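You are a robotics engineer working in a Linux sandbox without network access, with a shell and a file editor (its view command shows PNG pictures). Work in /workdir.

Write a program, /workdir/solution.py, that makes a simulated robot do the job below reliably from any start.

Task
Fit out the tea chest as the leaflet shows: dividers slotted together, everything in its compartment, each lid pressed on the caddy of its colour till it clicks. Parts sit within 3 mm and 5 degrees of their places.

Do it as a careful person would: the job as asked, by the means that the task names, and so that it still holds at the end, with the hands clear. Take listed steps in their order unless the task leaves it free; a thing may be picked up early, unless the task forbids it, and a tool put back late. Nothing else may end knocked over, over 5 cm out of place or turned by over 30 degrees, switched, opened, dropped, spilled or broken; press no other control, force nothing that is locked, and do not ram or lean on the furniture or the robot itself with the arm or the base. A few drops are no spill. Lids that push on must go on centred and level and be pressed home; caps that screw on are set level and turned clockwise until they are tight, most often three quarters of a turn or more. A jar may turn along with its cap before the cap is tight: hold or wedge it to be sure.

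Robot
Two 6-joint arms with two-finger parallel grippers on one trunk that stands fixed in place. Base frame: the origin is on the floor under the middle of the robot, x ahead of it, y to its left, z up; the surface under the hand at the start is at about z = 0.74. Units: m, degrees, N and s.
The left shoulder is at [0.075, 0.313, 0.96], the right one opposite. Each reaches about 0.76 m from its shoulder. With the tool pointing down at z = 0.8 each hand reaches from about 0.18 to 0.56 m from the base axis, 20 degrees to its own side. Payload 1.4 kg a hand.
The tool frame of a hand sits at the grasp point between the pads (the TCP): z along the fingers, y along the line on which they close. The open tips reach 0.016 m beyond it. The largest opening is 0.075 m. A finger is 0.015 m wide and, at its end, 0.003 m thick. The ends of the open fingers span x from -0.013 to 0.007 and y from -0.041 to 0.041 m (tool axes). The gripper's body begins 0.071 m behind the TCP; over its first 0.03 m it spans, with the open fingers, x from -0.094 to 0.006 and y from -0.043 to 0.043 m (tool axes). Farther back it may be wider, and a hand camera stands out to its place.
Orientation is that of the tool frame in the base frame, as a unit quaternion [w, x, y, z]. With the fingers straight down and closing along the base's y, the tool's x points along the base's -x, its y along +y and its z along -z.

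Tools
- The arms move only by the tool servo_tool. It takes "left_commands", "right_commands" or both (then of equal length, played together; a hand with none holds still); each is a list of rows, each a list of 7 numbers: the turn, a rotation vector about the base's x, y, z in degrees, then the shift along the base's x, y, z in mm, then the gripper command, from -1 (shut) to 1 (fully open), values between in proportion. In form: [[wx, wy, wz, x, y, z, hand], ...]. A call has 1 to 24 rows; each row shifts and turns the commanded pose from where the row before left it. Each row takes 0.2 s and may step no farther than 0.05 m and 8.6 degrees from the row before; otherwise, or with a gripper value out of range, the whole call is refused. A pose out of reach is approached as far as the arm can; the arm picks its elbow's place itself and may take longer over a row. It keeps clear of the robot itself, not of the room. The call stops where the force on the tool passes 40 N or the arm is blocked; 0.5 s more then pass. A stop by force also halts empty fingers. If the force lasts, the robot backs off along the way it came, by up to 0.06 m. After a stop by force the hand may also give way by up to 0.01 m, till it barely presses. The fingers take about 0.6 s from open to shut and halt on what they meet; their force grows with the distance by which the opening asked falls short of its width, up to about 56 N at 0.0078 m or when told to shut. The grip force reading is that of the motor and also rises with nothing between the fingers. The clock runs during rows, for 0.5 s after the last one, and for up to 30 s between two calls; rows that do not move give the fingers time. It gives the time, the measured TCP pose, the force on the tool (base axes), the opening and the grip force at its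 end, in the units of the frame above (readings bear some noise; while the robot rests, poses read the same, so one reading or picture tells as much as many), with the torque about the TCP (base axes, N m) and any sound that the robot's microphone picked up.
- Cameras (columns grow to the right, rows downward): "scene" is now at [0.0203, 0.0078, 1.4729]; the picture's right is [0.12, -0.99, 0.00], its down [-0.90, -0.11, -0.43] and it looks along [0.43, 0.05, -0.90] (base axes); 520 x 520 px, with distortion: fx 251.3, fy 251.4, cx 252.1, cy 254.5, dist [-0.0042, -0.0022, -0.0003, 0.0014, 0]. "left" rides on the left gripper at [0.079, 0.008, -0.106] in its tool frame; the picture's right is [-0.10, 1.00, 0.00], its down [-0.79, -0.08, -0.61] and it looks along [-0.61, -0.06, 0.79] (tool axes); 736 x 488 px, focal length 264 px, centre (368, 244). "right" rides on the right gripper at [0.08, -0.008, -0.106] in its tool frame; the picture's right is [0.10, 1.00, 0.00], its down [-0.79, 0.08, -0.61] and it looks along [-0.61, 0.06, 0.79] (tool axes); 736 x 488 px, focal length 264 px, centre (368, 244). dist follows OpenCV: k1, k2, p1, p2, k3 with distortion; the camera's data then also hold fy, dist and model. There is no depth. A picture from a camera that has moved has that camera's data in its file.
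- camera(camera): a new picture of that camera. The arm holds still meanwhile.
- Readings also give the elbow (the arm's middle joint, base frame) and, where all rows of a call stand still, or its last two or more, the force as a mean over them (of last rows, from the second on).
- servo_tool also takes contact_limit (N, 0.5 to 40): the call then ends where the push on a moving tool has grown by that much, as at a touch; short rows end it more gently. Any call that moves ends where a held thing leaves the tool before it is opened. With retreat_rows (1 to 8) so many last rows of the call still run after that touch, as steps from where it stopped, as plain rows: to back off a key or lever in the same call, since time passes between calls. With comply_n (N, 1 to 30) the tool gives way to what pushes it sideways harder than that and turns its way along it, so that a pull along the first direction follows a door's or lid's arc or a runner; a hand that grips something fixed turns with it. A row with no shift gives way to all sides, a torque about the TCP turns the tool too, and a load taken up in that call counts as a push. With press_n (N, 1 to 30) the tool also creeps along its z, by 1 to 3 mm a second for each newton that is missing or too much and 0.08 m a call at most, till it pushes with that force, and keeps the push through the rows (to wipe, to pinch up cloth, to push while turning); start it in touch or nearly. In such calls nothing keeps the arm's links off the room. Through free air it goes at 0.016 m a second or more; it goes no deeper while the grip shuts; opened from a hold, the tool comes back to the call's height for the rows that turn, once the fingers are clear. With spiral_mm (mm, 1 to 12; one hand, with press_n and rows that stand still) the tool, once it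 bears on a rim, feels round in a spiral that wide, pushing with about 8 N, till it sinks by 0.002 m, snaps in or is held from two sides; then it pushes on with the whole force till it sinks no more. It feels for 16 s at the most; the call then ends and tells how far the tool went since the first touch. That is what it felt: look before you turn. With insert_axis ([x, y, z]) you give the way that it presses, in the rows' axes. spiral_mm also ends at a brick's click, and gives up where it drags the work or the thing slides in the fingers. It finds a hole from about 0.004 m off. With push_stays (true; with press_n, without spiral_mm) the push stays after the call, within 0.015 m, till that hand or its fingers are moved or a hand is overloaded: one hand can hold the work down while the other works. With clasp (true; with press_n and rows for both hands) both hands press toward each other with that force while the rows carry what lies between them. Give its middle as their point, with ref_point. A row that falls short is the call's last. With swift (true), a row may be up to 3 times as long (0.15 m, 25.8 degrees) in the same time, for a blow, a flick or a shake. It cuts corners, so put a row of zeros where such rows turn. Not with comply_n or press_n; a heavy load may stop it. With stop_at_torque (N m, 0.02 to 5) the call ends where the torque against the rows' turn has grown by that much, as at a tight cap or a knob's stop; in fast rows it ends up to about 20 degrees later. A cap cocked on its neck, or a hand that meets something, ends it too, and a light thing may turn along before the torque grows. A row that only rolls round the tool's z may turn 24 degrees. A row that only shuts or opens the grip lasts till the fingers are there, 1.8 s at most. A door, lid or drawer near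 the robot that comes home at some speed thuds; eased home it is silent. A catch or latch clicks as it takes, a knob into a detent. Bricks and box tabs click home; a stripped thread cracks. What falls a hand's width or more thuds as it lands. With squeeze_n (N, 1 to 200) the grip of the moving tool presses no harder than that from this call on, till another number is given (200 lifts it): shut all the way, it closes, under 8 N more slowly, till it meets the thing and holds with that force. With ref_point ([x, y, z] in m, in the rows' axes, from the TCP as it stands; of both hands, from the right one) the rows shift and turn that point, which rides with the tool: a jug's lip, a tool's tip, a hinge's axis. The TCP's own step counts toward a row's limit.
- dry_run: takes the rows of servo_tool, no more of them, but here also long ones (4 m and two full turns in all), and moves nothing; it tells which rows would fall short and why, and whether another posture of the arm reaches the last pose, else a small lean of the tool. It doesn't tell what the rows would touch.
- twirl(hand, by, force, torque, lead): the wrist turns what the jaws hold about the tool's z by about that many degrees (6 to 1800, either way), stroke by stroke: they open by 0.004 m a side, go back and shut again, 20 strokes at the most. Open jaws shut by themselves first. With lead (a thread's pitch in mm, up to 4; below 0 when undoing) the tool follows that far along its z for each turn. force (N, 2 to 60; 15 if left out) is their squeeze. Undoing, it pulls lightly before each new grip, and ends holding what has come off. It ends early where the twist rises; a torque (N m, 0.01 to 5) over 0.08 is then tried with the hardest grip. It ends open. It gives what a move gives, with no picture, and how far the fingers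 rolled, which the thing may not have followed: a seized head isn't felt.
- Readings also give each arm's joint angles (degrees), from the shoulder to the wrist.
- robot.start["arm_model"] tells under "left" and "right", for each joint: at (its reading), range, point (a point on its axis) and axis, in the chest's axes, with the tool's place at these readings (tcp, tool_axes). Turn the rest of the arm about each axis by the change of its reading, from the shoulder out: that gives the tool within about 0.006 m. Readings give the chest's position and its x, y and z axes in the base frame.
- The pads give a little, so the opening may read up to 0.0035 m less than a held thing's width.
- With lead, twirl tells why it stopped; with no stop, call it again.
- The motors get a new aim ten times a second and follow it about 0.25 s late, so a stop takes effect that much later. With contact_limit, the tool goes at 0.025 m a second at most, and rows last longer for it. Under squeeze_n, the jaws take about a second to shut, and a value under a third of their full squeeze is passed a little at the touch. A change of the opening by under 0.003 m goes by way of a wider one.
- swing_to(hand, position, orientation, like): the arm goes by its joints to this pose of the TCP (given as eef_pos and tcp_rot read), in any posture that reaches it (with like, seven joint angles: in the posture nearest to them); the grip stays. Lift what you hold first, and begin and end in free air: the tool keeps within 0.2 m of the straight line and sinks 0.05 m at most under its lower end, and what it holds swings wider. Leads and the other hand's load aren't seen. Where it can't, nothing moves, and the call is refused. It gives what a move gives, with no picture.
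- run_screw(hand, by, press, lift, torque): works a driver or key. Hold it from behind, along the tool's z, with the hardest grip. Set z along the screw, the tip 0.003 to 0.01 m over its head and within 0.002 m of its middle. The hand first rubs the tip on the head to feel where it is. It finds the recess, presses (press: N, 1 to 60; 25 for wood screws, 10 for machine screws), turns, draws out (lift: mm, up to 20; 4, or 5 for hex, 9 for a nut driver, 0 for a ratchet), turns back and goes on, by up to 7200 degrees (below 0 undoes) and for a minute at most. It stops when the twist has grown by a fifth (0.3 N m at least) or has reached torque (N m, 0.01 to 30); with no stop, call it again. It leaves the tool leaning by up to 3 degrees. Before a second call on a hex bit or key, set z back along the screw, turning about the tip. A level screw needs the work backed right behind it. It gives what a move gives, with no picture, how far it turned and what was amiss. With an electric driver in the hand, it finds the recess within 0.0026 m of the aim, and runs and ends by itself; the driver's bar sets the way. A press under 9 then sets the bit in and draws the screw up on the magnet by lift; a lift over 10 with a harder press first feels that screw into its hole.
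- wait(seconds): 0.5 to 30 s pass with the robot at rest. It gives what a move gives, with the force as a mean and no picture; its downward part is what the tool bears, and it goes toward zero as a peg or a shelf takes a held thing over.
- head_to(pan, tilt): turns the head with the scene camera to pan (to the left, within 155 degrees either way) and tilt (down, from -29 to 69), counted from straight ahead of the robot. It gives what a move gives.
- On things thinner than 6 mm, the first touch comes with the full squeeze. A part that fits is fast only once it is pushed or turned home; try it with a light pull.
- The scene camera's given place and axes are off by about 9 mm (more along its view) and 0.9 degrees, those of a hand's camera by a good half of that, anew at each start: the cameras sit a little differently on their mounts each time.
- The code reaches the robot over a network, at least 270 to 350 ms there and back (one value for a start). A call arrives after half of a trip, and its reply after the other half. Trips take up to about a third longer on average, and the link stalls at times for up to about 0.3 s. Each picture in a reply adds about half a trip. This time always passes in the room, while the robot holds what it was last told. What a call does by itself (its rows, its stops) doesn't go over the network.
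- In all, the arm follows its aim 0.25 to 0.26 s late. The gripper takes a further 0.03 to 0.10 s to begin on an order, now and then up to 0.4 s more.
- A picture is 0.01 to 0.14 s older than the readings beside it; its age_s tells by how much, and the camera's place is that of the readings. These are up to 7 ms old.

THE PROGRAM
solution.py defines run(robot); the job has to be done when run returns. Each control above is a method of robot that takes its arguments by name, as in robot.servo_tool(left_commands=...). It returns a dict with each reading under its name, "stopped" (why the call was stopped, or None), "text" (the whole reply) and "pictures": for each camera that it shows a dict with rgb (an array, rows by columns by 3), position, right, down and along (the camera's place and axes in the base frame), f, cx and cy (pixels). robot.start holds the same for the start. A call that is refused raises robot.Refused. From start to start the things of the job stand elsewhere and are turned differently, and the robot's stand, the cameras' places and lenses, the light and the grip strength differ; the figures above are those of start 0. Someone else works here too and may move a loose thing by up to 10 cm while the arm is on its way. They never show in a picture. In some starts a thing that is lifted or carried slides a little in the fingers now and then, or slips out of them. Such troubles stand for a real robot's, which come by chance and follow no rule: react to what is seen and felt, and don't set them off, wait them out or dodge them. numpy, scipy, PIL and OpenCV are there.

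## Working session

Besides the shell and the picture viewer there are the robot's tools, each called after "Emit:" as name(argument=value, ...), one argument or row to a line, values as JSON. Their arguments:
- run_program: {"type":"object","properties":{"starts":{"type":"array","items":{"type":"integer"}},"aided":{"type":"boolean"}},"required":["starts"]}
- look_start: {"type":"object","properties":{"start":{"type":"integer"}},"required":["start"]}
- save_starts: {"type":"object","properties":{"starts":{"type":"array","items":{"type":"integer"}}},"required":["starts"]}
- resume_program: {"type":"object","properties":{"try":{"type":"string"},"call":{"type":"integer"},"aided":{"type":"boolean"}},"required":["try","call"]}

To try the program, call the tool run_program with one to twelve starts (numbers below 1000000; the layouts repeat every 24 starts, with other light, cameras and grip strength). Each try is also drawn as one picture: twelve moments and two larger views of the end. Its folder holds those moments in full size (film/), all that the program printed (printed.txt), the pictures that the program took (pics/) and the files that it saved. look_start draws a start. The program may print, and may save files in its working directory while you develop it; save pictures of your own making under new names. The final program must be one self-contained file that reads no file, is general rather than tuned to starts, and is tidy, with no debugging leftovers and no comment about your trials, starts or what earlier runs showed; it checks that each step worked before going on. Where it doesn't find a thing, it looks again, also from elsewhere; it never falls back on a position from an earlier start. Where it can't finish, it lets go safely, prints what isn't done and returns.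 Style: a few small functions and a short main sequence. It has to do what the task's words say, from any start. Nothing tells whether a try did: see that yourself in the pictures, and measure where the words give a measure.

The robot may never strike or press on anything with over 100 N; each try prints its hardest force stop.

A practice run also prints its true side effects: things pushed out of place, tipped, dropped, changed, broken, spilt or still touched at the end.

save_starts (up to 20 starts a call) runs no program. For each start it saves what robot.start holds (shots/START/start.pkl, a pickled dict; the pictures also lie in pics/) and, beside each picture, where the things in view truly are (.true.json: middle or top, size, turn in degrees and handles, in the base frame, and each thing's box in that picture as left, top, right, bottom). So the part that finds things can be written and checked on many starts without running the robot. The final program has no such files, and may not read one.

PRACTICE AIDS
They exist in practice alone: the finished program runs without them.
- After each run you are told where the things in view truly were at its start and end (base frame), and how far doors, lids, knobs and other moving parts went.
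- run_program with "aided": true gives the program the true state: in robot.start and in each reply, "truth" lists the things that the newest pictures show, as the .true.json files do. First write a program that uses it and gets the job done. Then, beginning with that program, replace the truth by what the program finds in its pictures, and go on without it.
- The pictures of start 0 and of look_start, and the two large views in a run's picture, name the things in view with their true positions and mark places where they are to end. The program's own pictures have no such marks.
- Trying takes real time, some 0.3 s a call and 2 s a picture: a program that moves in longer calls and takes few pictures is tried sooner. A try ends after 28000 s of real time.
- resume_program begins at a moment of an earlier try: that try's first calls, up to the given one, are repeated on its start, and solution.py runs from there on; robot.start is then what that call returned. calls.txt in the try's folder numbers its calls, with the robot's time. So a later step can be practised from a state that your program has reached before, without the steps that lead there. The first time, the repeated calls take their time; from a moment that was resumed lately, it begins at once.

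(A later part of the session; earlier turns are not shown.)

```bash
cd /workdir; ls; wc -l src/*; cat mk.sh
```

```text
__pycache__
cams.pkl
crop.py
data.py
dev.py
fit0.py
fit2.pkl
kin.py
lagdata.py
layouts.pkl
lib0.py
lids.pkl
m1.py
m2.py
m3.py
mk.sh
mock.py
mock2.py
old
pics
prof.py
runs
sh.py
sheet.py
shots
solution.py
src
start0
t1.py
t2.py
t3.py
t4.py
t5.py
t6.py
t7.py
t8.py
t9.py
v
zdev.py
  150 src/a_geometry.py
  174 src/b_shapes.py
  300 src/c_vision.py
  232 src/d_arm.py
  151 src/e_survey.py
  138 src/f_detect.py
  110 src/g_plan.py
  159 src/h_bench.py
  179 src/i_skills.py
   71 src/z_main.py
 1664 total
# usage: sh mk.sh [main file]
cat src/[a-y]_*.py ${1:-src/z_main.py} zdev.py > solution.py; python3 -m py_compile solution.py
```

```bash
cd /workdir; cat src/a_geometry.py src/b_shapes.py src/c_vision.py
```

```text
"""Fits out the tea chest: dividers, caddies, lids, then the jars and the carton.

Lengths are in mm, angles in degrees, and a pose is a 4 x 4 matrix in the base frame.
The arms' readings are only roughly true, so each arm is first calibrated against the
chest, and every grasp and placement is then aimed from pictures of the hand cameras.
"""
import copy
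import itertools

import cv2
import numpy as np
from scipy.optimize import least_squares
from scipy.spatial.transform import Rotation

cv2.setNumThreads(1)
X, Y, Z = 0, 1, 2
RANDOM = np.random.default_rng(1)


class Setback(Exception):
    """A step did not work out and has to be planned anew."""


# ---------------------------------------------------------------- geometry

def shift(x=0., y=0., z=0.):
    poses = np.tile(np.eye(4), np.broadcast(x, y, z).shape + (1, 1))
    poses[..., X, 3], poses[..., Y, 3], poses[..., Z, 3] = x, y, z
    return poses


def turn(axis, angle):
    angle = np.radians(angle)
    a, b = (axis + 1) % 3, (axis + 2) % 3
    poses = np.tile(np.eye(4), angle.shape + (1, 1))
    poses[..., a, a] = poses[..., b, b] = np.cos(angle)
    poses[..., b, a], poses[..., a, b] = np.sin(angle), -np.sin(angle)
    return poses


def twist(vector):
    """The pose(s) of a shift and a rotation vector, given as six numbers."""
    vector = np.array(vector, float)
    poses = shift(*vector[..., :3].T)
    poses[..., :3, :3] = Rotation.from_rotvec(vector[..., 3:], degrees=True).as_matrix()
    return poses


def untwist(pose):
    rotation = Rotation.from_matrix(pose[..., :3, :3]).as_rotvec(degrees=True)
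    return np.concatenate([pose[..., :3, 3], rotation], -1)


def inv(pose):
    return np.linalg.inv(pose)


def norm(vectors):
    return np.sqrt(np.einsum("...i,...i", vectors, vectors))


def unit(vectors):
    return vectors / np.maximum(norm(vectors), 1e-9)[..., None]


def place_of(pose):
    return pose[..., :3, 3]


def rotate(pose, vectors):
    return vectors @ np.swapaxes(pose[..., :3, :3], -1, -2)


def apply(pose, points):
    """Points in the frame of one pose, or of each of many, as seen from outside."""
    return rotate(pose, points) + (pose[..., None, :3, 3] if pose.ndim > 2 else pose[:3, 3])


def step_between(a, b):
    """The shift and the rotation vector, in base axes, that lead from pose a to pose b."""
    return np.concatenate([place_of(b) - place_of(a), untwist(b @ inv(a))[..., 3:]], -1)


def stepped(pose, step):
    return shift(*(place_of(pose) + step[:3])) @ twist([0, 0, 0, *step[3:]]) \
        @ shift(*-place_of(pose)) @ pose


def heading_of(pose):
    return np.degrees(np.arctan2(pose[..., Y, X], pose[..., X, X]))


def lean_of(pose):
    return np.degrees(np.arccos(np.clip(pose[..., Z, Z], -1, 1)))


def grid(*axes):
    """All combinations of the values, as one flat array for each axis."""
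    return [values.ravel() for values in np.meshgrid(*axes, indexing="ij")]


def pointing(heading, tilt):
    """The tool's attitude with the fingers tilted from straight down toward a heading."""
    return turn(Z, heading) @ turn(Y, 180. - np.asarray(tilt))


# ---------------------------------------------------------------- kinematics

LOWEST = np.array([-148., -88, 2, -88, 2, -118])
HIGHEST = np.array([173., 118, 175, 88, 178, 118])
UPPER_ARM, FOREARM, WRIST = 264., np.hypot(60, 245), 74.
ELBOW_BEND = np.degrees(np.arctan2(60, 245))
HAND = (44., 0., 166.3)


def shoulder(side):
    return np.array([60., 300. * side, 960.])


def forward(side, joints):
    q = np.moveaxis(joints, -1, 0)
    return (shift(*shoulder(side)) @ turn(Z, -side * q[0]) @ shift(x=20)
            @ turn(Y, q[1]) @ shift(z=UPPER_ARM) @ turn(Y, q[2]) @ shift(-60, 0, 245)
            @ turn(Y, q[3]) @ shift(z=WRIST) @ turn(X, -side * q[4]) @ turn(Y, q[5])
            @ turn(X, 90. * side) @ shift(*HAND))


def inverse(side, tool):
    """Joint angles for the tool pose(s), and by how many mm the arm could stretch farther."""
    wrist = place_of(tool @ inv(shift(*HAND))) - shoulder(side)
    bearing = np.degrees(np.arctan2(wrist[..., Y], wrist[..., X]))
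    m = turn(Z, -bearing) @ tool @ turn(X, -90. * side)
    pitch = np.arctan2(-side * m[..., 0, 1], -side * m[..., 2, 1]) % (2 * np.pi)
    swing = np.arccos(np.clip(m[..., 1, 1], -1, 1))
    roll = np.arctan2(-side * m[..., 1, 0], side * m[..., 1, 2])
    out = norm(wrist[..., :2]) - 20 - WRIST * np.sin(pitch)
    up = wrist[..., Z] - WRIST * np.cos(pitch)
    span = np.hypot(out, up)
    cosine = (span ** 2 - UPPER_ARM ** 2 - FOREARM ** 2) / (2 * UPPER_ARM * FOREARM)
    bend = np.arccos(np.clip(cosine, -1, 1))
    lift = np.arctan2(out, up) - np.arctan2(FOREARM * np.sin(bend),
                                            UPPER_ARM + FOREARM * np.cos(bend))
    elbow = bend + np.radians(ELBOW_BEND)
    rest = np.degrees([lift, elbow, pitch - lift - elbow, swing, roll])
    return np.stack([-side * bearing, *rest], -1), UPPER_ARM + FOREARM - span


def jacobian(side, joints):
    """The tool's shift and turn for one degree of each joint, as columns."""
    return step_between(forward(side, joints), forward(side, joints + .01 * np.eye(6))).T / .01


# ---------------------------------------------------------------- shapes

# Colours as hue, its spread, and the ranges of saturation and of brightness (table = 1).
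COLOURS = {
    "brown": (25, 9, (.17, .8), (.04, .85)), "wood": (44, 6, (.35, 1.15), (.15, 1.6)),
    "green": (136, 22, (.3, 9), (.08, 9)), "yellow": (55, 7, (.85, 9), (.15, 9)),
    "red": (4, 9, (.55, 9), (.15, 9)), "blue": (211, 16, (.35, 9), (.08, 9)),
    "purple": (280, 18, (.25, 9), (.08, 9)), "pink": (-24, 13, (.2, .75), (.2, 9)),
    "amber": (41, 7, (.95, 9), (.15, 9)), "dark": (0, 999, (-1, .6), (-1, .33)),
    "white": (0, 999, (-1, .2), (.4, 9)), "honey": (39, 6, (.5, 9), (.15, 9)),
    "grey": (0, 999, (-1, .45), (-1, .52)),
}
EDGE_STEP = 3.
CIRCLE = turn(Z, np.arange(0, 360, 8))[:, :3, X]


def samples(points, along, outward, colour):
    """Edge samples as rows: point, direction, the side facing out, and the colour inside."""
    rows = np.empty((len(points), 10))
    rows[:, :3], rows[:, 3:6], rows[:, 6:9] = points, along, outward
    rows[:, 9] = list(COLOURS).index(colour) if colour else -1
    return [rows]


def line(start, end, outward, colour=None, step=EDGE_STEP):
    span = np.subtract(end, start)
    count = int(np.clip(norm(span) / step, 2, 50))
    return samples(start + np.outer((np.arange(count) + .5) / count, span), unit(span), outward, colour)


def box_edges(eye, low, high, colour):
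    """The edges of a box that show from the eye; those of its outline bear its colour."""
    corners, edges = np.array([low, high], float), []
    for along, i, j in itertools.product(range(3), (0, 1), (0, 1)):
        a, b = (along + 1) % 3, (along + 2) % 3
        ends, outward = corners.copy(), np.zeros(3)
        ends[:, a], ends[:, b] = corners[i, a], corners[j, b]
        outward[a], outward[b] = 2 * i - 1, 2 * j - 1
        ray = eye - ends.mean(0)
        widths = (ray * outward)[[a, b]] * (corners[1] - corners[0])[[b, a]] / (ray @ ray)
        if widths.min() > .012:
            edges += line(*ends, outward, step=2 * EDGE_STEP)
        elif widths.max() > 0 > widths.min():
            edges += line(*ends, outward, colour)
    return edges


def rim_edges(eye, radius, height, up, colour, cap=None, flat=True):
    """The circle that ends a cylinder at its top (up = 1) or foot; if flat, an end face shows."""
    points, along = CIRCLE * radius + [0, 0, height], np.cross([0, 0, 1], CIRCLE)
    near = np.sum((eye - points) * CIRCLE, 1) > 0
    if not flat or (eye[Z] - height) * up <= 0:
        return samples(points[near], along[near], (0, 0, up), colour)
    return (samples(points[near], along[near], CIRCLE[near], None if cap == colour else cap)
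            + samples(points[~near], along[~near], CIRCLE[~near], cap))


def wall_edges(eye, radius, low, high, colour):
    """The two straight outlines of a cylinder."""
    if norm(eye[:2]) < 1.2 * radius:
        return []
    edges, spread = [], np.arccos(radius / norm(eye[:2]))
    for angle in np.arctan2(eye[Y], eye[X]) + np.array([spread, -spread]):
        radial = np.array([np.cos(angle), np.sin(angle), 0])
        edges += line(radial * radius + [0, 0, low], radial * radius + [0, 0, high], radial, colour)
    return edges


def band_edges(eye, radius, low, high, colour):
    return (wall_edges(eye, radius, low, high, colour)
            + rim_edges(eye, radius, low, -1, colour, flat=False)
            + rim_edges(eye, radius, high, 1, colour, flat=False))


def chest_edges(eye, colour):
    edges = box_edges(eye, (-65, -149, 0), (65, 149, 45), colour)
    if -65 - eye[X] > .25 * norm(eye) ** 2 / 200:
        corners = np.array([(-65.5, y, z) for y, z in ((-40, 10.5), (40, 10.5), (40, 34.5), (-40, 34.5))])
        for start, end in zip(corners, np.roll(corners, 1, 0)):
            edges += line(start, end, (start + end) / 2 - corners.mean(0), "wood")
    return edges


def long_edges(eye, colour):
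    return box_edges(eye, (-141.5, -2, 0), (141.5, 2, 38), colour)


def short_edges(eye, colour):
    return box_edges(eye, (-57.5, -2, 0), (57.5, 2, 38), colour)


def carton_edges(eye, colour):
    return box_edges(eye, (-23.3, -23.3, 0), (23.3, 23.3, 57.8), colour)


def lid_edges(eye, colour):
    return (wall_edges(eye, 24.5, 0, 15, colour) + rim_edges(eye, 24.5, 0, -1, colour, colour)
            + rim_edges(eye, 24.1, 15.7, 1, colour, colour))


def caddy_edges(eye, colour):
    return (rim_edges(eye, 23, 0, -1, colour) + wall_edges(eye, 23, 1, 9, colour)
            + rim_edges(eye, 23, 10, 1, colour, flat=False) + wall_edges(eye, 23, 11, 32, None)
            + band_edges(eye, 23, 32.5, 47.5, colour) + wall_edges(eye, 21.45, 50, 58, None)
            + rim_edges(eye, 19.3, 59.3, 1, None, "dark"))


def jar_edges(eye, colour):
    body, cap, top = ("honey", "dark", "grey") if colour == "amber" else (colour,) * 3
    label = (rim_edges(eye, 21, 11, 1, body, flat=False)
             + rim_edges(eye, 21, 31, -1, body, flat=False)) if colour == "amber" else []
    return (rim_edges(eye, 21, .5, -1, body, body) + wall_edges(eye, 21, 1, 10, body) + label
            + wall_edges(eye, 21, 11, 31, None) + wall_edges(eye, 21, 32, 41, body)
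            + rim_edges(eye, 20.3, 47, -1, cap, flat=False) + wall_edges(eye, 20.3, 48, 57, cap)
            + rim_edges(eye, 20.1, 57.5, 1, top, top))


# Each kind's edges, its size, and whether it is round. Its origin is the middle of its foot.
KINDS = {
    "chest": (chest_edges, (130, 298, 45), False),
    "long divider": (long_edges, (283, 4, 38), False),
    "short divider": (short_edges, (115, 4, 38), False),
    "carton": (carton_edges, (47, 47, 58), False),
    "caddy": (caddy_edges, (46, 46, 60), True),
    "lid": (lid_edges, (49, 49, 16), True),
    "jar": (jar_edges, (42, 42, 58), True),
}

# A finger's cross-sections: place along the tool's z, back edge along x, thickness.
FINGER = np.array([(16, -3, 2.9), (0, -17, 5.7), (-10.6, -28, 7.6), (-36, -53, 18.3),
                   (-46.5, -71, 22.6), (-58, -94, 23.5), (-70, -94, 24)])
FINGER_FRONT = 6.9
FULL_OPENING = 75.


def finger_sections(opening):
    """The corners of both fingers' cross-sections, as [finger, section, corner, xyz]."""
    return np.array([[[(x, side * (opening / 2 + y), z)
                       for x in (FINGER_FRONT, back) for y in (0, thickness)]
                      for z, back, thickness in FINGER] for side in (-1, 1)])


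def finger_edges(opening):
    """The fingers' outlines as their own camera sees them."""
    edges = []
    for side, finger in zip((-1, 1), finger_sections(opening)):
        edges += line(finger[0, 1], finger[2, 1], (0, side, 0), "dark", 2)
        edges += line(finger[2, 1], finger[4, 1], (0, side, 0), "dark")
        edges += line((-14.5, side * opening / 2, 3), (-46, side * (opening / 2 + 2.2), -28),
                      (0, -side, 0), "dark")
    return edges


def hand_points(opening):
    """Points on the fingers, the gripper's body, the wrist and the camera, in the tool frame."""
    sections = finger_sections(opening)
    tips = [sections[:, 0] + share * (sections[:, 1] - sections[:, 0]) for share in (.3, .6)]
    sections = np.concatenate([np.stack(tips, 1), sections, (sections[:, 2:3] + sections[:, 3:4]) / 2], 1)
    middles = (sections[:, :, :2] + sections[:, :, 2:]) / 2
    body = grid((-94, -44, 7), (-44, 0, 44), (-71, -100))
    wrist = grid((-76, -12), (-32, 32), (-150, -200))
    camera = grid((66, 94), (-22, 22), (-98, -128))
    return np.vstack([sections.reshape(-1, 3), middles.reshape(-1, 3), *map(np.transpose, (body, wrist, camera))])


def hand_solids(tool, opening):
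    """Boxes that hold a hand, to tell what it hides and where another hand cannot go."""
    boxes = [((-44, 0, -86), (51, 45, 17)), ((-44, 0, -170), (34, 34, 70)), ((45, 0, -116), (50, 22, 18))]
    for (tip, _, _), (root, back, thickness) in zip(FINGER[:-1], FINGER[1:]):
        boxes += [(((FINGER_FRONT + back) / 2, side * (opening + thickness) / 2, (tip + root) / 2),
                   ((FINGER_FRONT - back) / 2, thickness / 2, (tip - root) / 2)) for side in (-1, 1)]
    return [(tool @ shift(*at), np.array(half), False) for at, half in boxes]


# ---------------------------------------------------------------- vision

class Thing:
    def __init__(self, kind, colour, pose=None):
        self.kind, self.colour, self.pose = kind, colour, pose
        self.stowed, self.last_seen, self.searches = False, None, 0
        self.size, self.round = np.array(KINDS[kind][1], float), KINDS[kind][2]

    def __str__(self):
        return f"{self.colour} {self.kind}"

    def lose(self, reason):
        """Notes that the thing has to be looked for. Returns the setback that this is."""
        self.last_seen, self.searches = place_of(self.middle()), 0
        self.pose, self.stowed = None, False
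        return Setback(f"the {self} {reason}")

    def edges(self, eye):
        return KINDS[self.kind][0](eye, self.colour)

    def middle(self, pose=None):
        return (self.pose if pose is None else pose) @ shift(z=self.size[Z] / 2)

    def corners(self, pose=None):
        """The corners of the box around it, and the middles of the box's long edges."""
        return apply(self.pose if pose is None else pose, np.transpose(grid((-.5, 0, .5), (-.5, .5), (0, 1))) * self.size)

    def bottom(self, pose):
        """The height of its lowest point."""
        half, up = self.size / 2, abs(pose[Z, :3])
        depth = half[Z] * up[Z] + half[X] * norm(up[:2]) if self.round else half @ up
        return self.middle(pose)[Z, 3] - depth

    def solids(self, pose=None):
        """The boxes or cylinders it is made of: middle pose, half size, whether round."""
        middle = self.middle(pose)
        if self.kind != "chest":
            return [(middle, self.size / 2, self.round)]
        walls = [((x, 0, 0), (5.5, 149, 22.5)) for x in (-59.5, 59.5)]
        walls += [((0, y, 0), (65, 5.5, 22.5)) for y in (-143.5, 143.5)]
        return [(middle @ shift(*at), np.array(half), False) for at, half in walls]


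def hidden(eye, points, solids):
    """Which points one of the solids hides from the eye."""
    if not solids:
        return np.zeros(len(points), bool)
    middles, halves, is_round = map(np.array, zip(*solids))
    local = apply(inv(middles), eye[None])[:, 0]
    inward = inv(middles @ turn(Z, is_round * np.degrees(np.arctan2(local[:, Y], local[:, X]))))
    origin = np.moveaxis(apply(inward, points), -1, 0)
    ray = np.moveaxis(apply(inward, eye[None]), -1, 0) - origin + 1e-6
    centre, half = -origin / ray, halves.T[..., None] / abs(ray)
    first, last = (centre - half).max(0), (centre + half).min(0)
    return (np.maximum(first, 1.5 / norm(points - eye)) < np.minimum(last, 1)).any(0)


def ramp(values, low, high):
    return np.clip((values - low) / (high - low), 0, 1)


class View:
    """A picture with its camera's pose; colours are counted relative to the table's white."""

    def __init__(self, picture, pose, white):
        self.pose, self.focal = pose, picture["f"]
        self.centre = np.array([picture["cx"], picture["cy"]]) - .5
        self.rgb, self.white = picture["rgb"], white
        self.covered = np.zeros(self.rgb.shape[:2], np.uint8)
        self.maps, self.sketches = None, {}

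    def patch(self, pixels=((0, 0), (9999, 9999)), margin=0):
        """The part of the picture around the pixels. Only a patch keeps maps, which are large."""
        if self.maps is not None:
            return self
        size = np.array(self.covered.shape[::-1])
        left, top = corner = np.clip(np.min(pixels, 0) - margin, 0, size - 8).astype(int)
        right, bottom = np.clip(np.max(pixels, 0) + margin, corner + 8, size).astype(int)
        patch = copy.copy(self)
        patch.rgb, patch.covered = self.rgb[top:bottom, left:right], self.covered[top:bottom, left:right]
        patch.centre, patch.maps = self.centre - corner, {}
        return patch

    def glimpse(self, name, points):
        """The named map at the points, read from a small blurred copy."""
        if not self.sketches:
            patch = self.patch()
            self.sketches = {key: patch.map(key, 3)[::4, ::4].copy() for key in (*COLOURS, "curls")}
        return self.sample(self.sketches[name], self.project(points) / 4)

    def project(self, points, poses=np.eye(4)):
        """The pixels of the points, which are given in the frame of a pose or of each of many."""
        seen = (inv(self.pose) @ poses).astype(np.float32)
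        x, y, z = np.moveaxis(seen[..., :3, :3] @ np.float32(points).T + seen[..., :3, 3:], -2, 0)
        scale = self.focal / np.maximum(z, 1)
        return np.stack([np.clip(along * scale + np.float32(centre), -2000, 3000)
                         for along, centre in zip((x, y), self.centre)], -1)

    def cast(self, pixels, height):
        """Where the rays through the pixels meet a level plane."""
        flat = (np.asarray(pixels) - self.centre) / self.focal
        rays = rotate(self.pose, np.concatenate([flat, np.ones_like(flat[..., :1])], -1))
        run = (height - self.pose[Z, 3]) / np.minimum(rays[..., 2:], -1e-3)
        return place_of(self.pose) + rays * run

    @staticmethod
    def sample(image, pixels, outside=0.):
        where = pixels.reshape(-1, pixels.shape[-2], 2).astype(np.float32)
        values = cv2.remap(image, where, None, cv2.INTER_LINEAR, borderValue=(outside,) * 4)
        return values.reshape(pixels.shape[:-1] + image.shape[2:])

    def shows(self, pixels):
        return self.sample(self.covered, pixels, 255) == 0

    def cover(self, tool, opening, margin=5):
        """Marks the pixels that the camera's own hand takes up."""
        sections = finger_sections(opening)
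        parts = [finger[k:k + 2].reshape(-1, 3) for finger in sections for k in range(len(FINGER) - 1)]
        parts.append(np.transpose(grid((-94, 6), (-44, 44), (-63, -125))))
        mask = np.zeros(self.covered.shape, np.uint8)
        for corners in parts:
            pixels = np.round(self.project(corners, tool)).astype(np.int32)
            cv2.fillConvexPoly(mask, cv2.convexHull(pixels), 255)
        self.covered = cv2.dilate(mask, np.ones((margin, margin), np.uint8))

    def map(self, name, blur=0):
        """How much each pixel has the named colour, or else the picture's edges or curls."""
        if (name, blur) not in self.maps:
            if blur:
                result = cv2.GaussianBlur(self.map(name), (0, 0), blur)
            else:
                result = self.colour_map(*COLOURS[name]) if name in COLOURS else getattr(self, name)()
                result[self.covered > 0] *= name == "smooth"
            self.maps[name, blur] = result
        return self.maps[name, blur]

    def smooth(self):
        return cv2.GaussianBlur(self.rgb / np.float32(self.white), (0, 0), .7)

    def edges(self):
        """The direction of each pixel's edge, as the cosine and sine of twice its angle."""
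        smooth = np.log(cv2.GaussianBlur(self.map("smooth"), (0, 0), .6) + .06)
        gx, gy = (cv2.Sobel(smooth, -1, *order, scale=1 / 8) for order in ((1, 0), (0, 1)))
        xx, yy, xy = (cv2.transform(a * b, np.ones((1, 3))) for a, b in ((gx, gx), (gy, gy), (gx, gy)))
        return np.dstack([xx - yy, 2 * xy]) / (xx + yy + 6e-4)[..., None]

    def curls(self):
        """Where white things have edges that run in many directions."""
        busy = cv2.GaussianBlur(norm(self.map("edges")), (0, 0), 6) - norm(self.map("edges", 6))
        return 3 * busy * self.map("white", 6) ** 2

    def colour_map(self, hue, spread, saturation, brightness):
        if "hue" not in self.maps:
            red, green, blue = cv2.split(np.log(self.map("smooth") + .04))
            strength, angle = cv2.cartToPolar(red - (green + blue) / 2, (green - blue) * .866)
            self.maps["hue"] = np.degrees(angle), strength, np.exp(cv2.max(red, cv2.max(green, blue))) - .04
        angle, strength, value = self.maps["hue"]
        off = np.abs(angle - hue % 360)
        result = ramp(np.minimum(off, 360 - off), 2 * spread, spread)
        for measure, (low, high) in ((strength, saturation), (value, brightness)):
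            result *= ramp(measure, low - .2 * abs(low), low + .2 * abs(low)) * ramp(measure, 1.2 * high, .8 * high)
        return result


class Outline:
    """The edge samples of a shape at a pose, without those that solids hide from the camera."""

    def __init__(self, view, edges_of, pose, solids=()):
        eye = apply(inv(pose), place_of(view.pose))
        points, along, outward, colours = np.split(np.vstack(edges_of(eye)), [3, 6, 9], 1)
        across = unit(np.cross(along, points - eye))
        across *= np.where(np.sum(across * outward, 1) < 0, -1, 1)[:, None]
        keep = ~hidden(place_of(view.pose), apply(pose, points), solids)
        keep &= norm(np.cross(along, unit(points - eye))) > .25
        self.total, self.points, self.colours = len(points), points[keep], colours[keep, 0]
        self.across = (across * norm(points - eye)[:, None] / view.focal)[keep]

    def thin(self, count):
        step = len(self.points) // count + 1
        self.points, self.colours, self.across = self.points[::step], self.colours[::step], self.across[::step]
        self.total /= step

    def groups(self):
        return [(name, self.colours == k) for k, name in enumerate(COLOURS) if k in self.colours]

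    def rough_score(self, view, poses, blur):
        """How well the blurred picture bears out each of many poses."""
        inner, outer = (view.project(self.points + side * blur * self.across, poses)
                        for side in (-1, 1))
        nx, ny = np.moveaxis(outer - inner, -1, 0)
        edge = view.sample(view.map("edges", blur * .6), (inner + outer) / 2)
        score = ((edge[..., 0] * (nx * nx - ny * ny) + edge[..., 1] * 2 * nx * ny) / (nx * nx + ny * ny + 1e-6)).sum(-1)
        for colour, group in self.groups():
            image = view.map(colour, blur * .6)
            contrast = view.sample(image, inner[:, group]) - view.sample(image, outer[:, group])
            score += contrast.sum(-1) * (.3 if colour in ("white", "grey", "dark") else 1.5)
        return score / self.total

    def match(self, view, pose, reach):
        """Looks across each sample for an edge. Gives its normal, offset, weight and colour."""
        pixels = view.project(self.points, pose)
        normals = unit(view.project(self.points + self.across, pose) - pixels)
        offsets = np.arange(-reach - 1, reach + 1.1, .5)
        track = pixels[:, None] + normals[:, None] * offsets[:, None]
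        aside = normals[:, None, ::-1] * [-1.2, 1.2]
        strips = np.array([view.sample(view.map("smooth"), track + k * aside) for k in (-1, 0, 1)])
        profile = strips.mean(0)
        slope = norm(profile[:, 2:] - profile[:, :-2])
        slant = norm(strips[2] - strips[0])[:, 2:-2] / 2.4
        left, here, right = slope[:, :-2], slope[:, 1:-1], slope[:, 2:]
        strength = here / (profile[:, 2:-2].mean(-1) + .15)
        merit = (here >= left) * (here > right) * (here > 2 * slant) * ramp(strength, .012, .03)
        merit *= strength / (strength + .1) * np.exp(-.5 * (offsets[2:-2] / reach) ** 2)
        tint = np.full(len(pixels), np.nan)
        for colour, group in self.groups():
            inner, outer = (view.sample(view.map(colour), track[group, 2:-2] + k * normals[group, None])
                            for k in (-2, 2))
            merit[group] *= .6 / reach + np.clip(inner - outer, 0, 1)
            tint[group] = inner[:, inner.shape[1] // 2]
        at = np.arange(len(pixels)), merit.argmax(1)
        bulge = np.maximum(2 * here[at] - left[at] - right[at], 1e-6)
        offset = offsets[2:-2][at[1]] + .25 * (right[at] - left[at]) / bulge
        clear = view.shows(track)
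        middle = len(offsets) // 2
        shown = clear[:, middle - 4:middle + 5].all(1)
        weight = shown * clear[at[0], at[1] + 2] * (merit[at] > 0) * np.maximum(ramp(strength[at], 0, .08), .3)
        if reach > 4:
            weight *= np.where(np.isnan(tint), .1, ramp(merit[at], 0, .3))
        return pixels, normals, np.where(weight > 0, offset, 0), weight, shown, tint


class Fit:
    """Fits a shape's edges to a picture.

    The shape may shift and turn about the pivot by about the given spread: six numbers, or
    the spread that an earlier fit has left.
    The result has the pose, the share of the samples that show, the share of these that
    lie on an edge (support) and have their colour (tint), and the remaining spread.
    """

    def __init__(self, view, edges_of, start, pivot, spread, solids=()):
        self.edges_of, self.solids = edges_of, solids
        self.pivot, self.lever = pivot, inv(pivot) @ start
        self.prior = np.diag(spread) if np.ndim(spread) == 1 else spread
        self.pose, self.offset, self.spread = start, np.zeros(6), self.prior
        self.shown = self.support = self.tint = self.quality = 0.
        outline = Outline(view, edges_of, start, solids)
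        if len(outline.points) < 8:
            return
        pixels = view.project(outline.points, start)
        swing = view.project(outline.points, self.pose_at(self.prior)) - pixels
        swing = np.median(norm(swing), 1).max()
        self.view = view.patch(pixels, 25 + 2.5 * swing)
        self.search(outline, swing)
        for reach in (20, 14, 8, 4, 3, 2, 2):
            if reach <= max(4, min(1.5 * swing, np.linalg.eigvalsh(np.cov(pixels.T))[0] ** .5 / 2)):
                self.refine(reach)

    def pose_at(self, offsets):
        return self.pivot @ twist(offsets) @ self.lever

    def found(self):
        """Whether the shape shows where it was expected to be."""
        return self.support > .48 and self.tint > .15 and self.shown > .1

    def search(self, outline, swing):
        outline.thin(70)
        random, best = np.random.default_rng(0), np.zeros((1, 6))
        for count, width in ((800, 1.2), (350, .3), (200, .12)):
            offsets = best[np.arange(count) % len(best)] + random.normal(size=(count, 6)) @ self.prior * width
            offsets = np.vstack([best, offsets])
            blur = 6 if swing * width > 18 else 3 if swing * width > 5 else 1.5
            score = outline.rough_score(self.view, self.pose_at(offsets), blur)
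            best = offsets[np.argsort(.004 * norm(offsets @ inv(self.prior)) ** 2 - score)[:10]]
        self.offset, self.pose = best[0], self.pose_at(best[0])

    def refine(self, reach):
        outline = Outline(self.view, self.edges_of, self.pose, self.solids)
        if len(outline.points) < 8:
            return
        pixels, normals, found, weight, shown, tint = outline.match(self.view, self.pose, reach)
        stiffness = inv(self.prior.T @ self.prior)
        for _ in range(4):
            poses = self.pose_at(self.offset + .1 * np.eye(7, 6))
            moved = np.sum((self.view.project(outline.points, poses) - pixels) * normals, -1)
            miss, slopes = found - moved[6], (moved[:6] - moved[6]) / .1
            trust = weight / (1 + (miss / (reach * .2)) ** 2) / (reach * .3) ** 2
            information = (slopes * trust) @ slopes.T + stiffness
            pull = slopes @ (trust * miss) - stiffness @ self.offset
            self.offset = self.offset + np.linalg.solve(information, pull)
        self.pose = self.pose_at(self.offset)
        self.spread = np.linalg.cholesky(inv(information) + np.diag([.1] * 3 + [.01] * 3)).T
        self.shown = shown.sum() / outline.total
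        self.support = np.sum((weight > 0) & (abs(miss) < .8)) / max(shown.sum(), 12)
        tint = tint[shown & ~np.isnan(tint)]
        self.tint = tint.sum() / max(len(tint), 4)
        self.quality = self.support * (.3 + .7 * ramp(self.tint, .1, .6))
        self.debug = (pixels - self.view.centre, normals, found, weight, shown, miss)
```

```bash
cd /workdir; cat src/d_arm.py src/e_survey.py
```

```text
# ---------------------------------------------------------------- arms

TABLE = 740.
CRUISE = TABLE + 92
# By how many degrees each joint trails its command through friction, and gives under 1 N m.
FRICTION = np.array([.15, .38, .3, .3, .24, .19])
SOFTNESS = np.array([1., 1, 1, 4.2, 4.2, 4.2])
# What may be amiss with an arm: joint offsets, the seat of its hand, the seat of its base.
ERROR_SPREAD = np.array([.8, 1, 1, 4, 3, 4, 1, 1, .7, .3, .3, .2, 10, 2.5, 4, .25, .8, .01])
PARKED = np.array([-8., -22, 112, 78, 90, -8])


def camera_pose(picture):
    pose = shift(*np.multiply(picture["position"], 1000))
    axes = np.transpose([picture[axis] for axis in ("right", "down", "along")])
    pose[:3, :3] = Rotation.from_matrix(axes).as_matrix()
    return pose


def white_of(rgb):
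    pixels = rgb[::4, ::4].reshape(-1, 3).astype(float)
    brightness = pixels.sum(1)
    return np.median(pixels[brightness >= np.percentile(brightness, 85)], 0)


class Arm:
    """One arm. Its methods take and give true poses; joint angles are as they are read."""

    def __init__(self, robot, name, side):
        self.robot, self.name, self.side = robot, name, side
        self.error = np.zeros(len(ERROR_SPREAD))
        self.grip, self.load, self.white, self.clicked = 1., None, None, False
        self.take_reading(robot.start)
        self.aim, self.command, self.drift = self.joints, self.joints, np.zeros(6)
        self.given_mount = inv(forward(side, self.joints)) @ camera_pose(robot.start["pictures"][name])
        self.mount = self.given_mount

    def take_reading(self, reply):
        w, x, y, z = reply[f"{self.name}_tcp_rot"]
        pose = shift(*np.multiply(reply[f"{self.name}_eef_pos"], 1000))
        pose[:3, :3] = Rotation.from_quat([x, y, z, w]).as_matrix()
        self.joints = inverse(self.side, pose)[0]
        self.opening = reply[f"{self.name}_grip_width"] * 1000
        self.force = np.array(reply[f"{self.name}_force"])
        self.reply = reply
        if self.load:
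            self.load[0].pose = self.tool @ self.load[1]

    @staticmethod
    def joint_errors(joints, error):
        """By how much the joints truly differ from their readings: offsets, and sag."""
        out = np.sin(np.radians(np.cumsum(joints[..., 1:4], -1) - [0, ELBOW_BEND, 0]))
        return error[:6] + out @ [[0, .57, 0, 0, 0, 0], [0, .3, .15, 0, 0, 0], [0, 0, .1, .7, 0, 0]]

    def base_error(self, error):
        return shift(*shoulder(self.side)) @ twist(error[12:]) @ shift(*-shoulder(self.side))

    def tool_at(self, joints, error=None):
        error = self.error if error is None else error
        true = joints + self.joint_errors(joints, error)
        return self.base_error(error) @ forward(self.side, true) @ twist(error[6:12])

    @property
    def tool(self):
        return self.tool_at(self.joints)

    def joints_for(self, tool):
        """The joint readings for the pose(s), and the margin left to the arm's limits."""
        tool = inv(self.base_error(self.error)) @ tool @ inv(twist(self.error[6:12]))
        true, slack = inverse(self.side, tool)
        joints = true - self.joint_errors(true - self.joint_errors(true, self.error), self.error)
        room = np.minimum(joints - LOWEST, HIGHEST - joints).min(-1) - 3
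        return joints, np.minimum(np.minimum(room, slack - 2), joints[..., 2] - ELBOW_BEND - 6)

    def reaches(self, tool):
        return self.joints_for(tool)[1] > 0

    def drawn_in(self, tool):
        """The pose, drawn toward the shoulder as far as it takes to reach it."""
        inward = unit((shoulder(self.side) - place_of(tool)) * [1, 1, 0])
        poses = shift(*np.outer(inward, np.arange(0, 150, 2))) @ tool
        return poses[np.argmax(self.reaches(poses))]

    def points(self):
        """Points on the hand and on what it holds, in the tool frame."""
        points = hand_points(self.opening)
        if self.load:
            thing, hold = self.load
            points = np.vstack([points, thing.corners(hold)])
        return points

    def bottom(self, tool):
        return apply(tool, self.points())[..., Z].min(-1)

    def send(self, path):
        """Commands a list of joint angles, and makes sure of the load."""
        path = [self.command, *path]
        path = [self.command] + [row for a, b in zip(path, path[1:]) for row in self.swing(a, b, 48, 8.4)]
        poses = forward(self.side, np.array(path))
        rows = [[*map(float, step[3:]), *map(float, step[:3]), self.grip]
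                for step in step_between(poses[:-1], poses[1:])]
        for first in range(0, len(rows), 24):
            reply = self.robot.servo_tool(**{f"{self.name}_commands": rows[first:first + 24]})
            self.take_reading(reply)
            self.command = path[min(first + 24, len(rows))]
            self.clicked |= "click" in reply["text"]
            if reply["stopped"]:
                self.rebase()
            if self.load and self.opening < .7 * self.load[0].size[Y] - 1.5:
                thing, self.load = self.load[0], None
                raise thing.lose("has slipped out")
            if reply["stopped"]:
                raise Setback(f"the {self.name} arm was stopped: {reply['stopped']}")

    def rebase(self):
        """Lets the place where the arm has come to rest count as its aim."""
        self.aim, self.command = self.joints, self.joints + self.drift

    def push(self, path):
        """Leads the joints along a path, each commanded ahead by what friction holds back."""
        commands = []
        for joints in path:
            self.drift = np.clip(self.drift + 8 * (joints - self.aim), -FRICTION, FRICTION)
            self.aim = joints
            commands.append(joints + self.drift)
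        self.send(commands + commands[-1:])

    def move(self, path):
        """Follows a path through free air."""
        self.push(path)
        miss = step_between(self.tool, self.tool_at(self.aim))
        LOG('  move', self.name, len(path), 'miss', -miss, 'F', self.force)
        self.rebase()
        if norm(miss[:3]) > 35:
            raise Setback(f"the {self.name} arm did not get where it was sent")

    def swing(self, start, end, pace=36., turning=7.):
        """Rows that lead by the joints from start to end."""
        for count in itertools.count(1):
            path = np.linspace(start, end, count + 1)
            poses = forward(self.side, path)
            steps = step_between(poses[:-1], poses[1:])
            if norm(steps[:, :3]).max() <= pace and norm(steps[:, 3:]).max() <= turning:
                return list(path[1:])

    def line(self, start, goal, pace):
        """Rows that lead straight from the joint angles at start to the goal pose."""
        pose = self.tool_at(start)
        step = step_between(pose, goal)
        count = int(max(norm(step[:3]) / pace, norm(step[3:]) / min(6, pace / 2))) + 1
        path = [start]
        for k in range(1, count + 1):
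            path += self.swing(path[-1], self.joints_for(self.drawn_in(stepped(pose, step * k / count)))[0])
        return path[1:]

    def raised(self, tool, height):
        return self.drawn_in(shift(z=max(0, height - self.bottom(tool))) @ tool)

    def route(self, goal):
        """Rows that lead up, over all that stands on the table, and down to the goal."""
        for height in CRUISE + np.arange(0, 120, 15):
            up, over = (self.raised(pose, height) for pose in (self.tool_at(self.aim), goal))
            across = self.swing(self.joints_for(up)[0], self.joints_for(over)[0])
            if self.bottom(self.tool_at(np.array(across))).min() > CRUISE - 4:
                break
        rise = self.line(self.aim, up, 25)
        rise += rise[-1:] * (len(rise) > 1)
        descent = self.line(across[-1], goal, 20)
        return rise + across + across[-1:] * (len(descent) > 1) + descent

    def travel(self, goal):
        self.move(self.route(goal))

    def slide(self, goal, pace=12.):
        self.move(self.line(self.aim, goal, pace))

    def settle(self, goal, within=.5, tries=8):
        """Nudges the load, or else the fingertips, to the goal; the height may be less exact."""
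        points = self.load[0].corners(self.load[1]) if self.load else np.array([[0, 0, 16.]])
        for _ in range(tries):
            miss = apply(goal, points) - apply(self.tool, points)
            if (np.maximum(norm(miss[:, :2]), abs(miss[:, Z]) - 1) < within + norm(points) / 200).all():
                break
            aim = self.drawn_in(shift(z=-np.clip(miss[:, Z].mean(), -.7, .7)) @ goal)
            self.send([self.command + .8 * (self.joints_for(aim)[0] - self.joints)])
            self.drift = np.clip(self.command - self.joints, -FRICTION, FRICTION)
            self.rebase()
            LOG('    nudge', step_between(goal, self.tool))

    def lean(self, *goals, pace=6.):
        """Aims at goals, one after the other, that something may be in the way of."""
        path = [self.aim]
        for goal in goals:
            path += self.line(path[-1], goal, pace)
        self.push(path[1:])
        LOG('  lean', self.name, len(path) - 1, 'miss', step_between(goals[-1], self.tool), 'F', self.force, self.reply[f'{self.name}_wrist_torque'])

    def press(self, force):
        """Pushes straight down with the force, till the next move."""
        give = SOFTNESS * np.degrees(jacobian(self.side, self.joints)[Z]) * -force / 1000
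        self.send([*np.linspace(self.command, self.aim + self.drift + give, 7)[[1, 2, 3, 4, 5, 6, 6, 6]]])
        LOG('  press', force, 'miss', step_between(self.tool_at(self.aim), self.tool), 'F', self.force, self.clicked)

    def park(self):
        if abs(self.joints - PARKED).max() > 3:
            self.travel(self.tool_at(PARKED))

    def holding(self, pose):
        """The tool pose at which the load has the given pose."""
        return pose @ inv(self.load[1])

        """The opening that the fingers take with the next move."""
        self.grip = float(np.clip(2 * opening / FULL_OPENING - 1, -1, 1))

    def grip_now(self, opening):
        self.set_grip(opening)
        self.push([self.aim])

    def look(self):
        picture = self.robot.camera(camera=self.name)["pictures"][self.name]
        self.joints = inverse(self.side, camera_pose(picture) @ inv(self.given_mount))[0]
        if self.load:
            self.load[0].pose = self.tool @ self.load[1]
        if self.white is None:
            self.white = white_of(picture["rgb"])
        view = View(picture, self.tool @ self.mount, self.white)
        view.cover(self.tool, self.opening)
        view.arm, view.joints = self, self.joints
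        return view


# ---------------------------------------------------------------- getting to know the place

def find_chest(robot):
    """The chest, roughly, as the scene camera sees it."""
    picture = robot.camera(camera="scene")["pictures"]["scene"]
    view = View(picture, camera_pose(picture), white_of(picture["rgb"])).patch()
    chest = Thing("chest", "brown")
    fits = [Fit(view, chest.edges, start, start, (60, 60, 8, 1, 1, 5))
            for start in shift(*grid((430, 570), (-150, 0, 150)), TABLE)]
    best = max(fits, key=lambda fit: fit.quality)
    LOG('scene chest', untwist(best.pose), best.quality)
    if best.quality < .4:
        raise Setback("the chest is not to be seen")
    chest.pose = shift(*best.pose[:2, 3], TABLE) @ turn(Z, heading_of(best.pose))
    return chest


def vantages(arm, chest, lowest=CRUISE + 10):
    """Many tool poses that the arm reaches, well above the table and short of the leaflet."""
    bearing, out, height, aim, tilt, roll = RANDOM.uniform(
        (-75, 200, lowest + 15, -100, -20, -15), (40, 600, 1030, 100, 50, 15), (6000, 6)).T
    tools = (shift(*shoulder(arm.side)[:2], height) @ turn(Z, arm.side * bearing) @ shift(x=out)
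             @ pointing(aim, tilt) @ turn(X, roll))
    tools = tools[arm.joints_for(tools)[1] > 6]
    points = apply(tools, hand_points(FULL_OPENING)[::3])
    middle = place_of(chest.pose)
    return tools[(points[..., Z].min(1) > lowest) & (points[..., X].min(1) > 150)
                 & (points[..., X].max(1) < middle[X] + 130)
                 & (abs(points[..., Y] - middle[Y]).max(1) < 530)
                 & ((points[..., Y] * arm.side).min(1) > -150)]


def in_sight(arm, tools, points, margin=15):
    """For each tool pose, which points the open hand's camera would show."""
    picture = arm.robot.start["pictures"][arm.name]
    view = View(picture, np.eye(4), 1.)
    view.cover(inv(arm.mount), FULL_OPENING, 2 * margin)
    view.covered[:margin] = view.covered[:, :margin] = view.covered[:, -margin:] = 255
    return view.shows(view.project(points, inv(tools @ arm.mount)))


def find_fingers(arm, view):
    """Sets the camera's place on the hand by the look of the fingers."""
    view.covered[:] = 0
    start = view.pose @ inv(arm.given_mount)
    fit = Fit(view, lambda eye: finger_edges(arm.opening), start, view.pose, (5, 5, 6, .4, .4, .4))
    LOG('fingers', arm.name, fit.offset, fit.support)
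    return fit.support, inv(fit.pose) @ view.pose


def adjust(arms, chest, sightings):
    """Finds the arms' errors and the chest's pose that best explain where it was seen."""
    size = len(ERROR_SPREAD)
    first = np.array([*chest.pose[:2, 3], heading_of(chest.pose)])

    def unpack(values):
        x, y, heading = first + values[-3:]
        return values[:-3].reshape(-1, size), shift(x, y, TABLE) @ turn(Z, heading)

    def misses(values):
        errors, pose = unpack(values)
        result = [(errors / ERROR_SPREAD).ravel(), values[-3:] / [30, 30, 5]]
        for arm, error in zip(arms, errors):
            if sightings[arm]:
                joints, seen = map(np.array, zip(*sightings[arm]))
                miss = untwist(inv(arm.tool_at(joints, error)) @ pose @ inv(arm.mount @ seen))
                miss = miss / [1.5, 1.5, 1.5, .3, .3, .3]
                result.append((miss / (1 + (miss / 3) ** 2) ** .25).ravel())
        return np.concatenate(result)

    solution = least_squares(misses, np.concatenate([arm.error for arm in arms] + [np.zeros(3)]))
    errors, chest.pose = unpack(solution.x)
    for arm, error in zip(arms, errors):
        arm.error = error
    return np.sqrt(np.mean(solution.fun[2 * size + 3:] ** 2))


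def calibrate(arms, chest):
    """Shows each hand's camera the chest from several postures. Returns the pictures."""
    sightings, views = {arm: [] for arm in arms}, []
    corners = np.transpose(grid((-65, 0, 65), (-149, -75, 0, 75, 149), (0, 45)))
    for arm in arms:
        visited, mounts = [], []
        while len(sightings[arm]) < 6 and len(visited) < 10:
            tools = vantages(arm, chest, CRUISE + (10 if len(sightings[arm]) > 1 else 40))
            shown = in_sight(arm, tools, apply(chest.pose, corners), 25).mean(1)
            distance = norm(place_of(tools @ arm.mount) - place_of(chest.pose))
            joints = arm.joints_for(tools)[0]
            novelty = np.min([norm((joints - other) * [2, 2, 2, 1.5, 1, .5])
                              for other in visited or [joints]], 0)
            choice = np.argmax(np.minimum(novelty, 110) + 500 * shown - np.maximum(distance, 300) * .8)
            visited.append(joints[choice])
            arm.travel(tools[choice])
            view = arm.look()
            mounts.append(find_fingers(arm, view))
            arm.mount = max(mounts, key=lambda mount: mount[0])[1]
            view.pose = arm.tool @ arm.mount
            view.cover(arm.tool, arm.opening)
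            turns = 4.5 if len(sightings[arm]) < 2 else 2
            fit = Fit(view, chest.edges, chest.pose, view.pose, (12, 12, 12, turns, turns, turns))
            fit = Fit(view, chest.edges, fit.pose, fit.pose, (6, 6, 10, 3, 3, 3))
            views.append(view)
            if fit.quality > .7 and fit.shown > .6:
                sightings[arm].append((arm.joints, inv(view.pose) @ fit.pose))
                misfit = adjust(arms, chest, sightings)
                LOG('calib', arm.name, shown[choice], distance[choice], fit.quality, fit.shown, 'misfit', misfit)
        LOG('error', arm.name, arm.error, place_of(arm.mount) - place_of(arm.given_mount), untwist(chest.pose))
        if len(sightings[arm]) < 4:
            raise Setback(f"the {arm.name} camera does not make out the chest")
        arm.park()
    for view in views:
        view.pose = view.arm.tool_at(view.joints) @ view.arm.mount
    return views


def survey(arms, chest, spots, views=()):
    """Takes pictures until each of the spots has been seen twice from near by."""
    def coverage(arm, tools):
        rays = place_of(tools @ arm.mount)[:, None] - spots
        return in_sight(arm, tools, spots) * ramp(norm(rays), 520, 340) * ramp(unit(rays)[..., Z], .4, .65)

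    views = list(views)
    wanted = np.full(len(spots), 1.7)
    for view in views:
        wanted -= coverage(view.arm, view.arm.tool_at(view.joints[None]))[0]
    for arm in arms:
        own = (spots[:, Y] - chest.pose[Y, 3] / 2) * arm.side > 0
        if not own.any():
            continue
        tools = vantages(arm, chest)
        offered = coverage(arm, tools) * own
        for _ in range(6):
            gain = np.minimum(offered, np.maximum(wanted, 0)).sum(1) - norm(arm.joints_for(tools)[0] - arm.joints) * 2e-4 * own.sum()
            choice = np.argmax(gain)
            LOG('survey', arm.name, gain[choice], np.maximum(wanted, 0)[own].sum())
            if gain[choice] < .015 * own.sum():
                break
            arm.travel(tools[choice])
            views.append(arm.look())
            wanted -= coverage(arm, tools[choice:choice + 1])[0]
            offered[norm(place_of(tools) - place_of(tools[choice])) < 50] = 0
        arm.park()
    return views


def table_spots(chest):
    x, y = grid(np.arange(-215, 300, 35), np.arange(-525, 526, 35))
    spots = np.stack([x, y, np.full(len(x), 30)], 1)
    return spots[(x < 200) | (abs(y) > 190)] + place_of(chest.pose)
```

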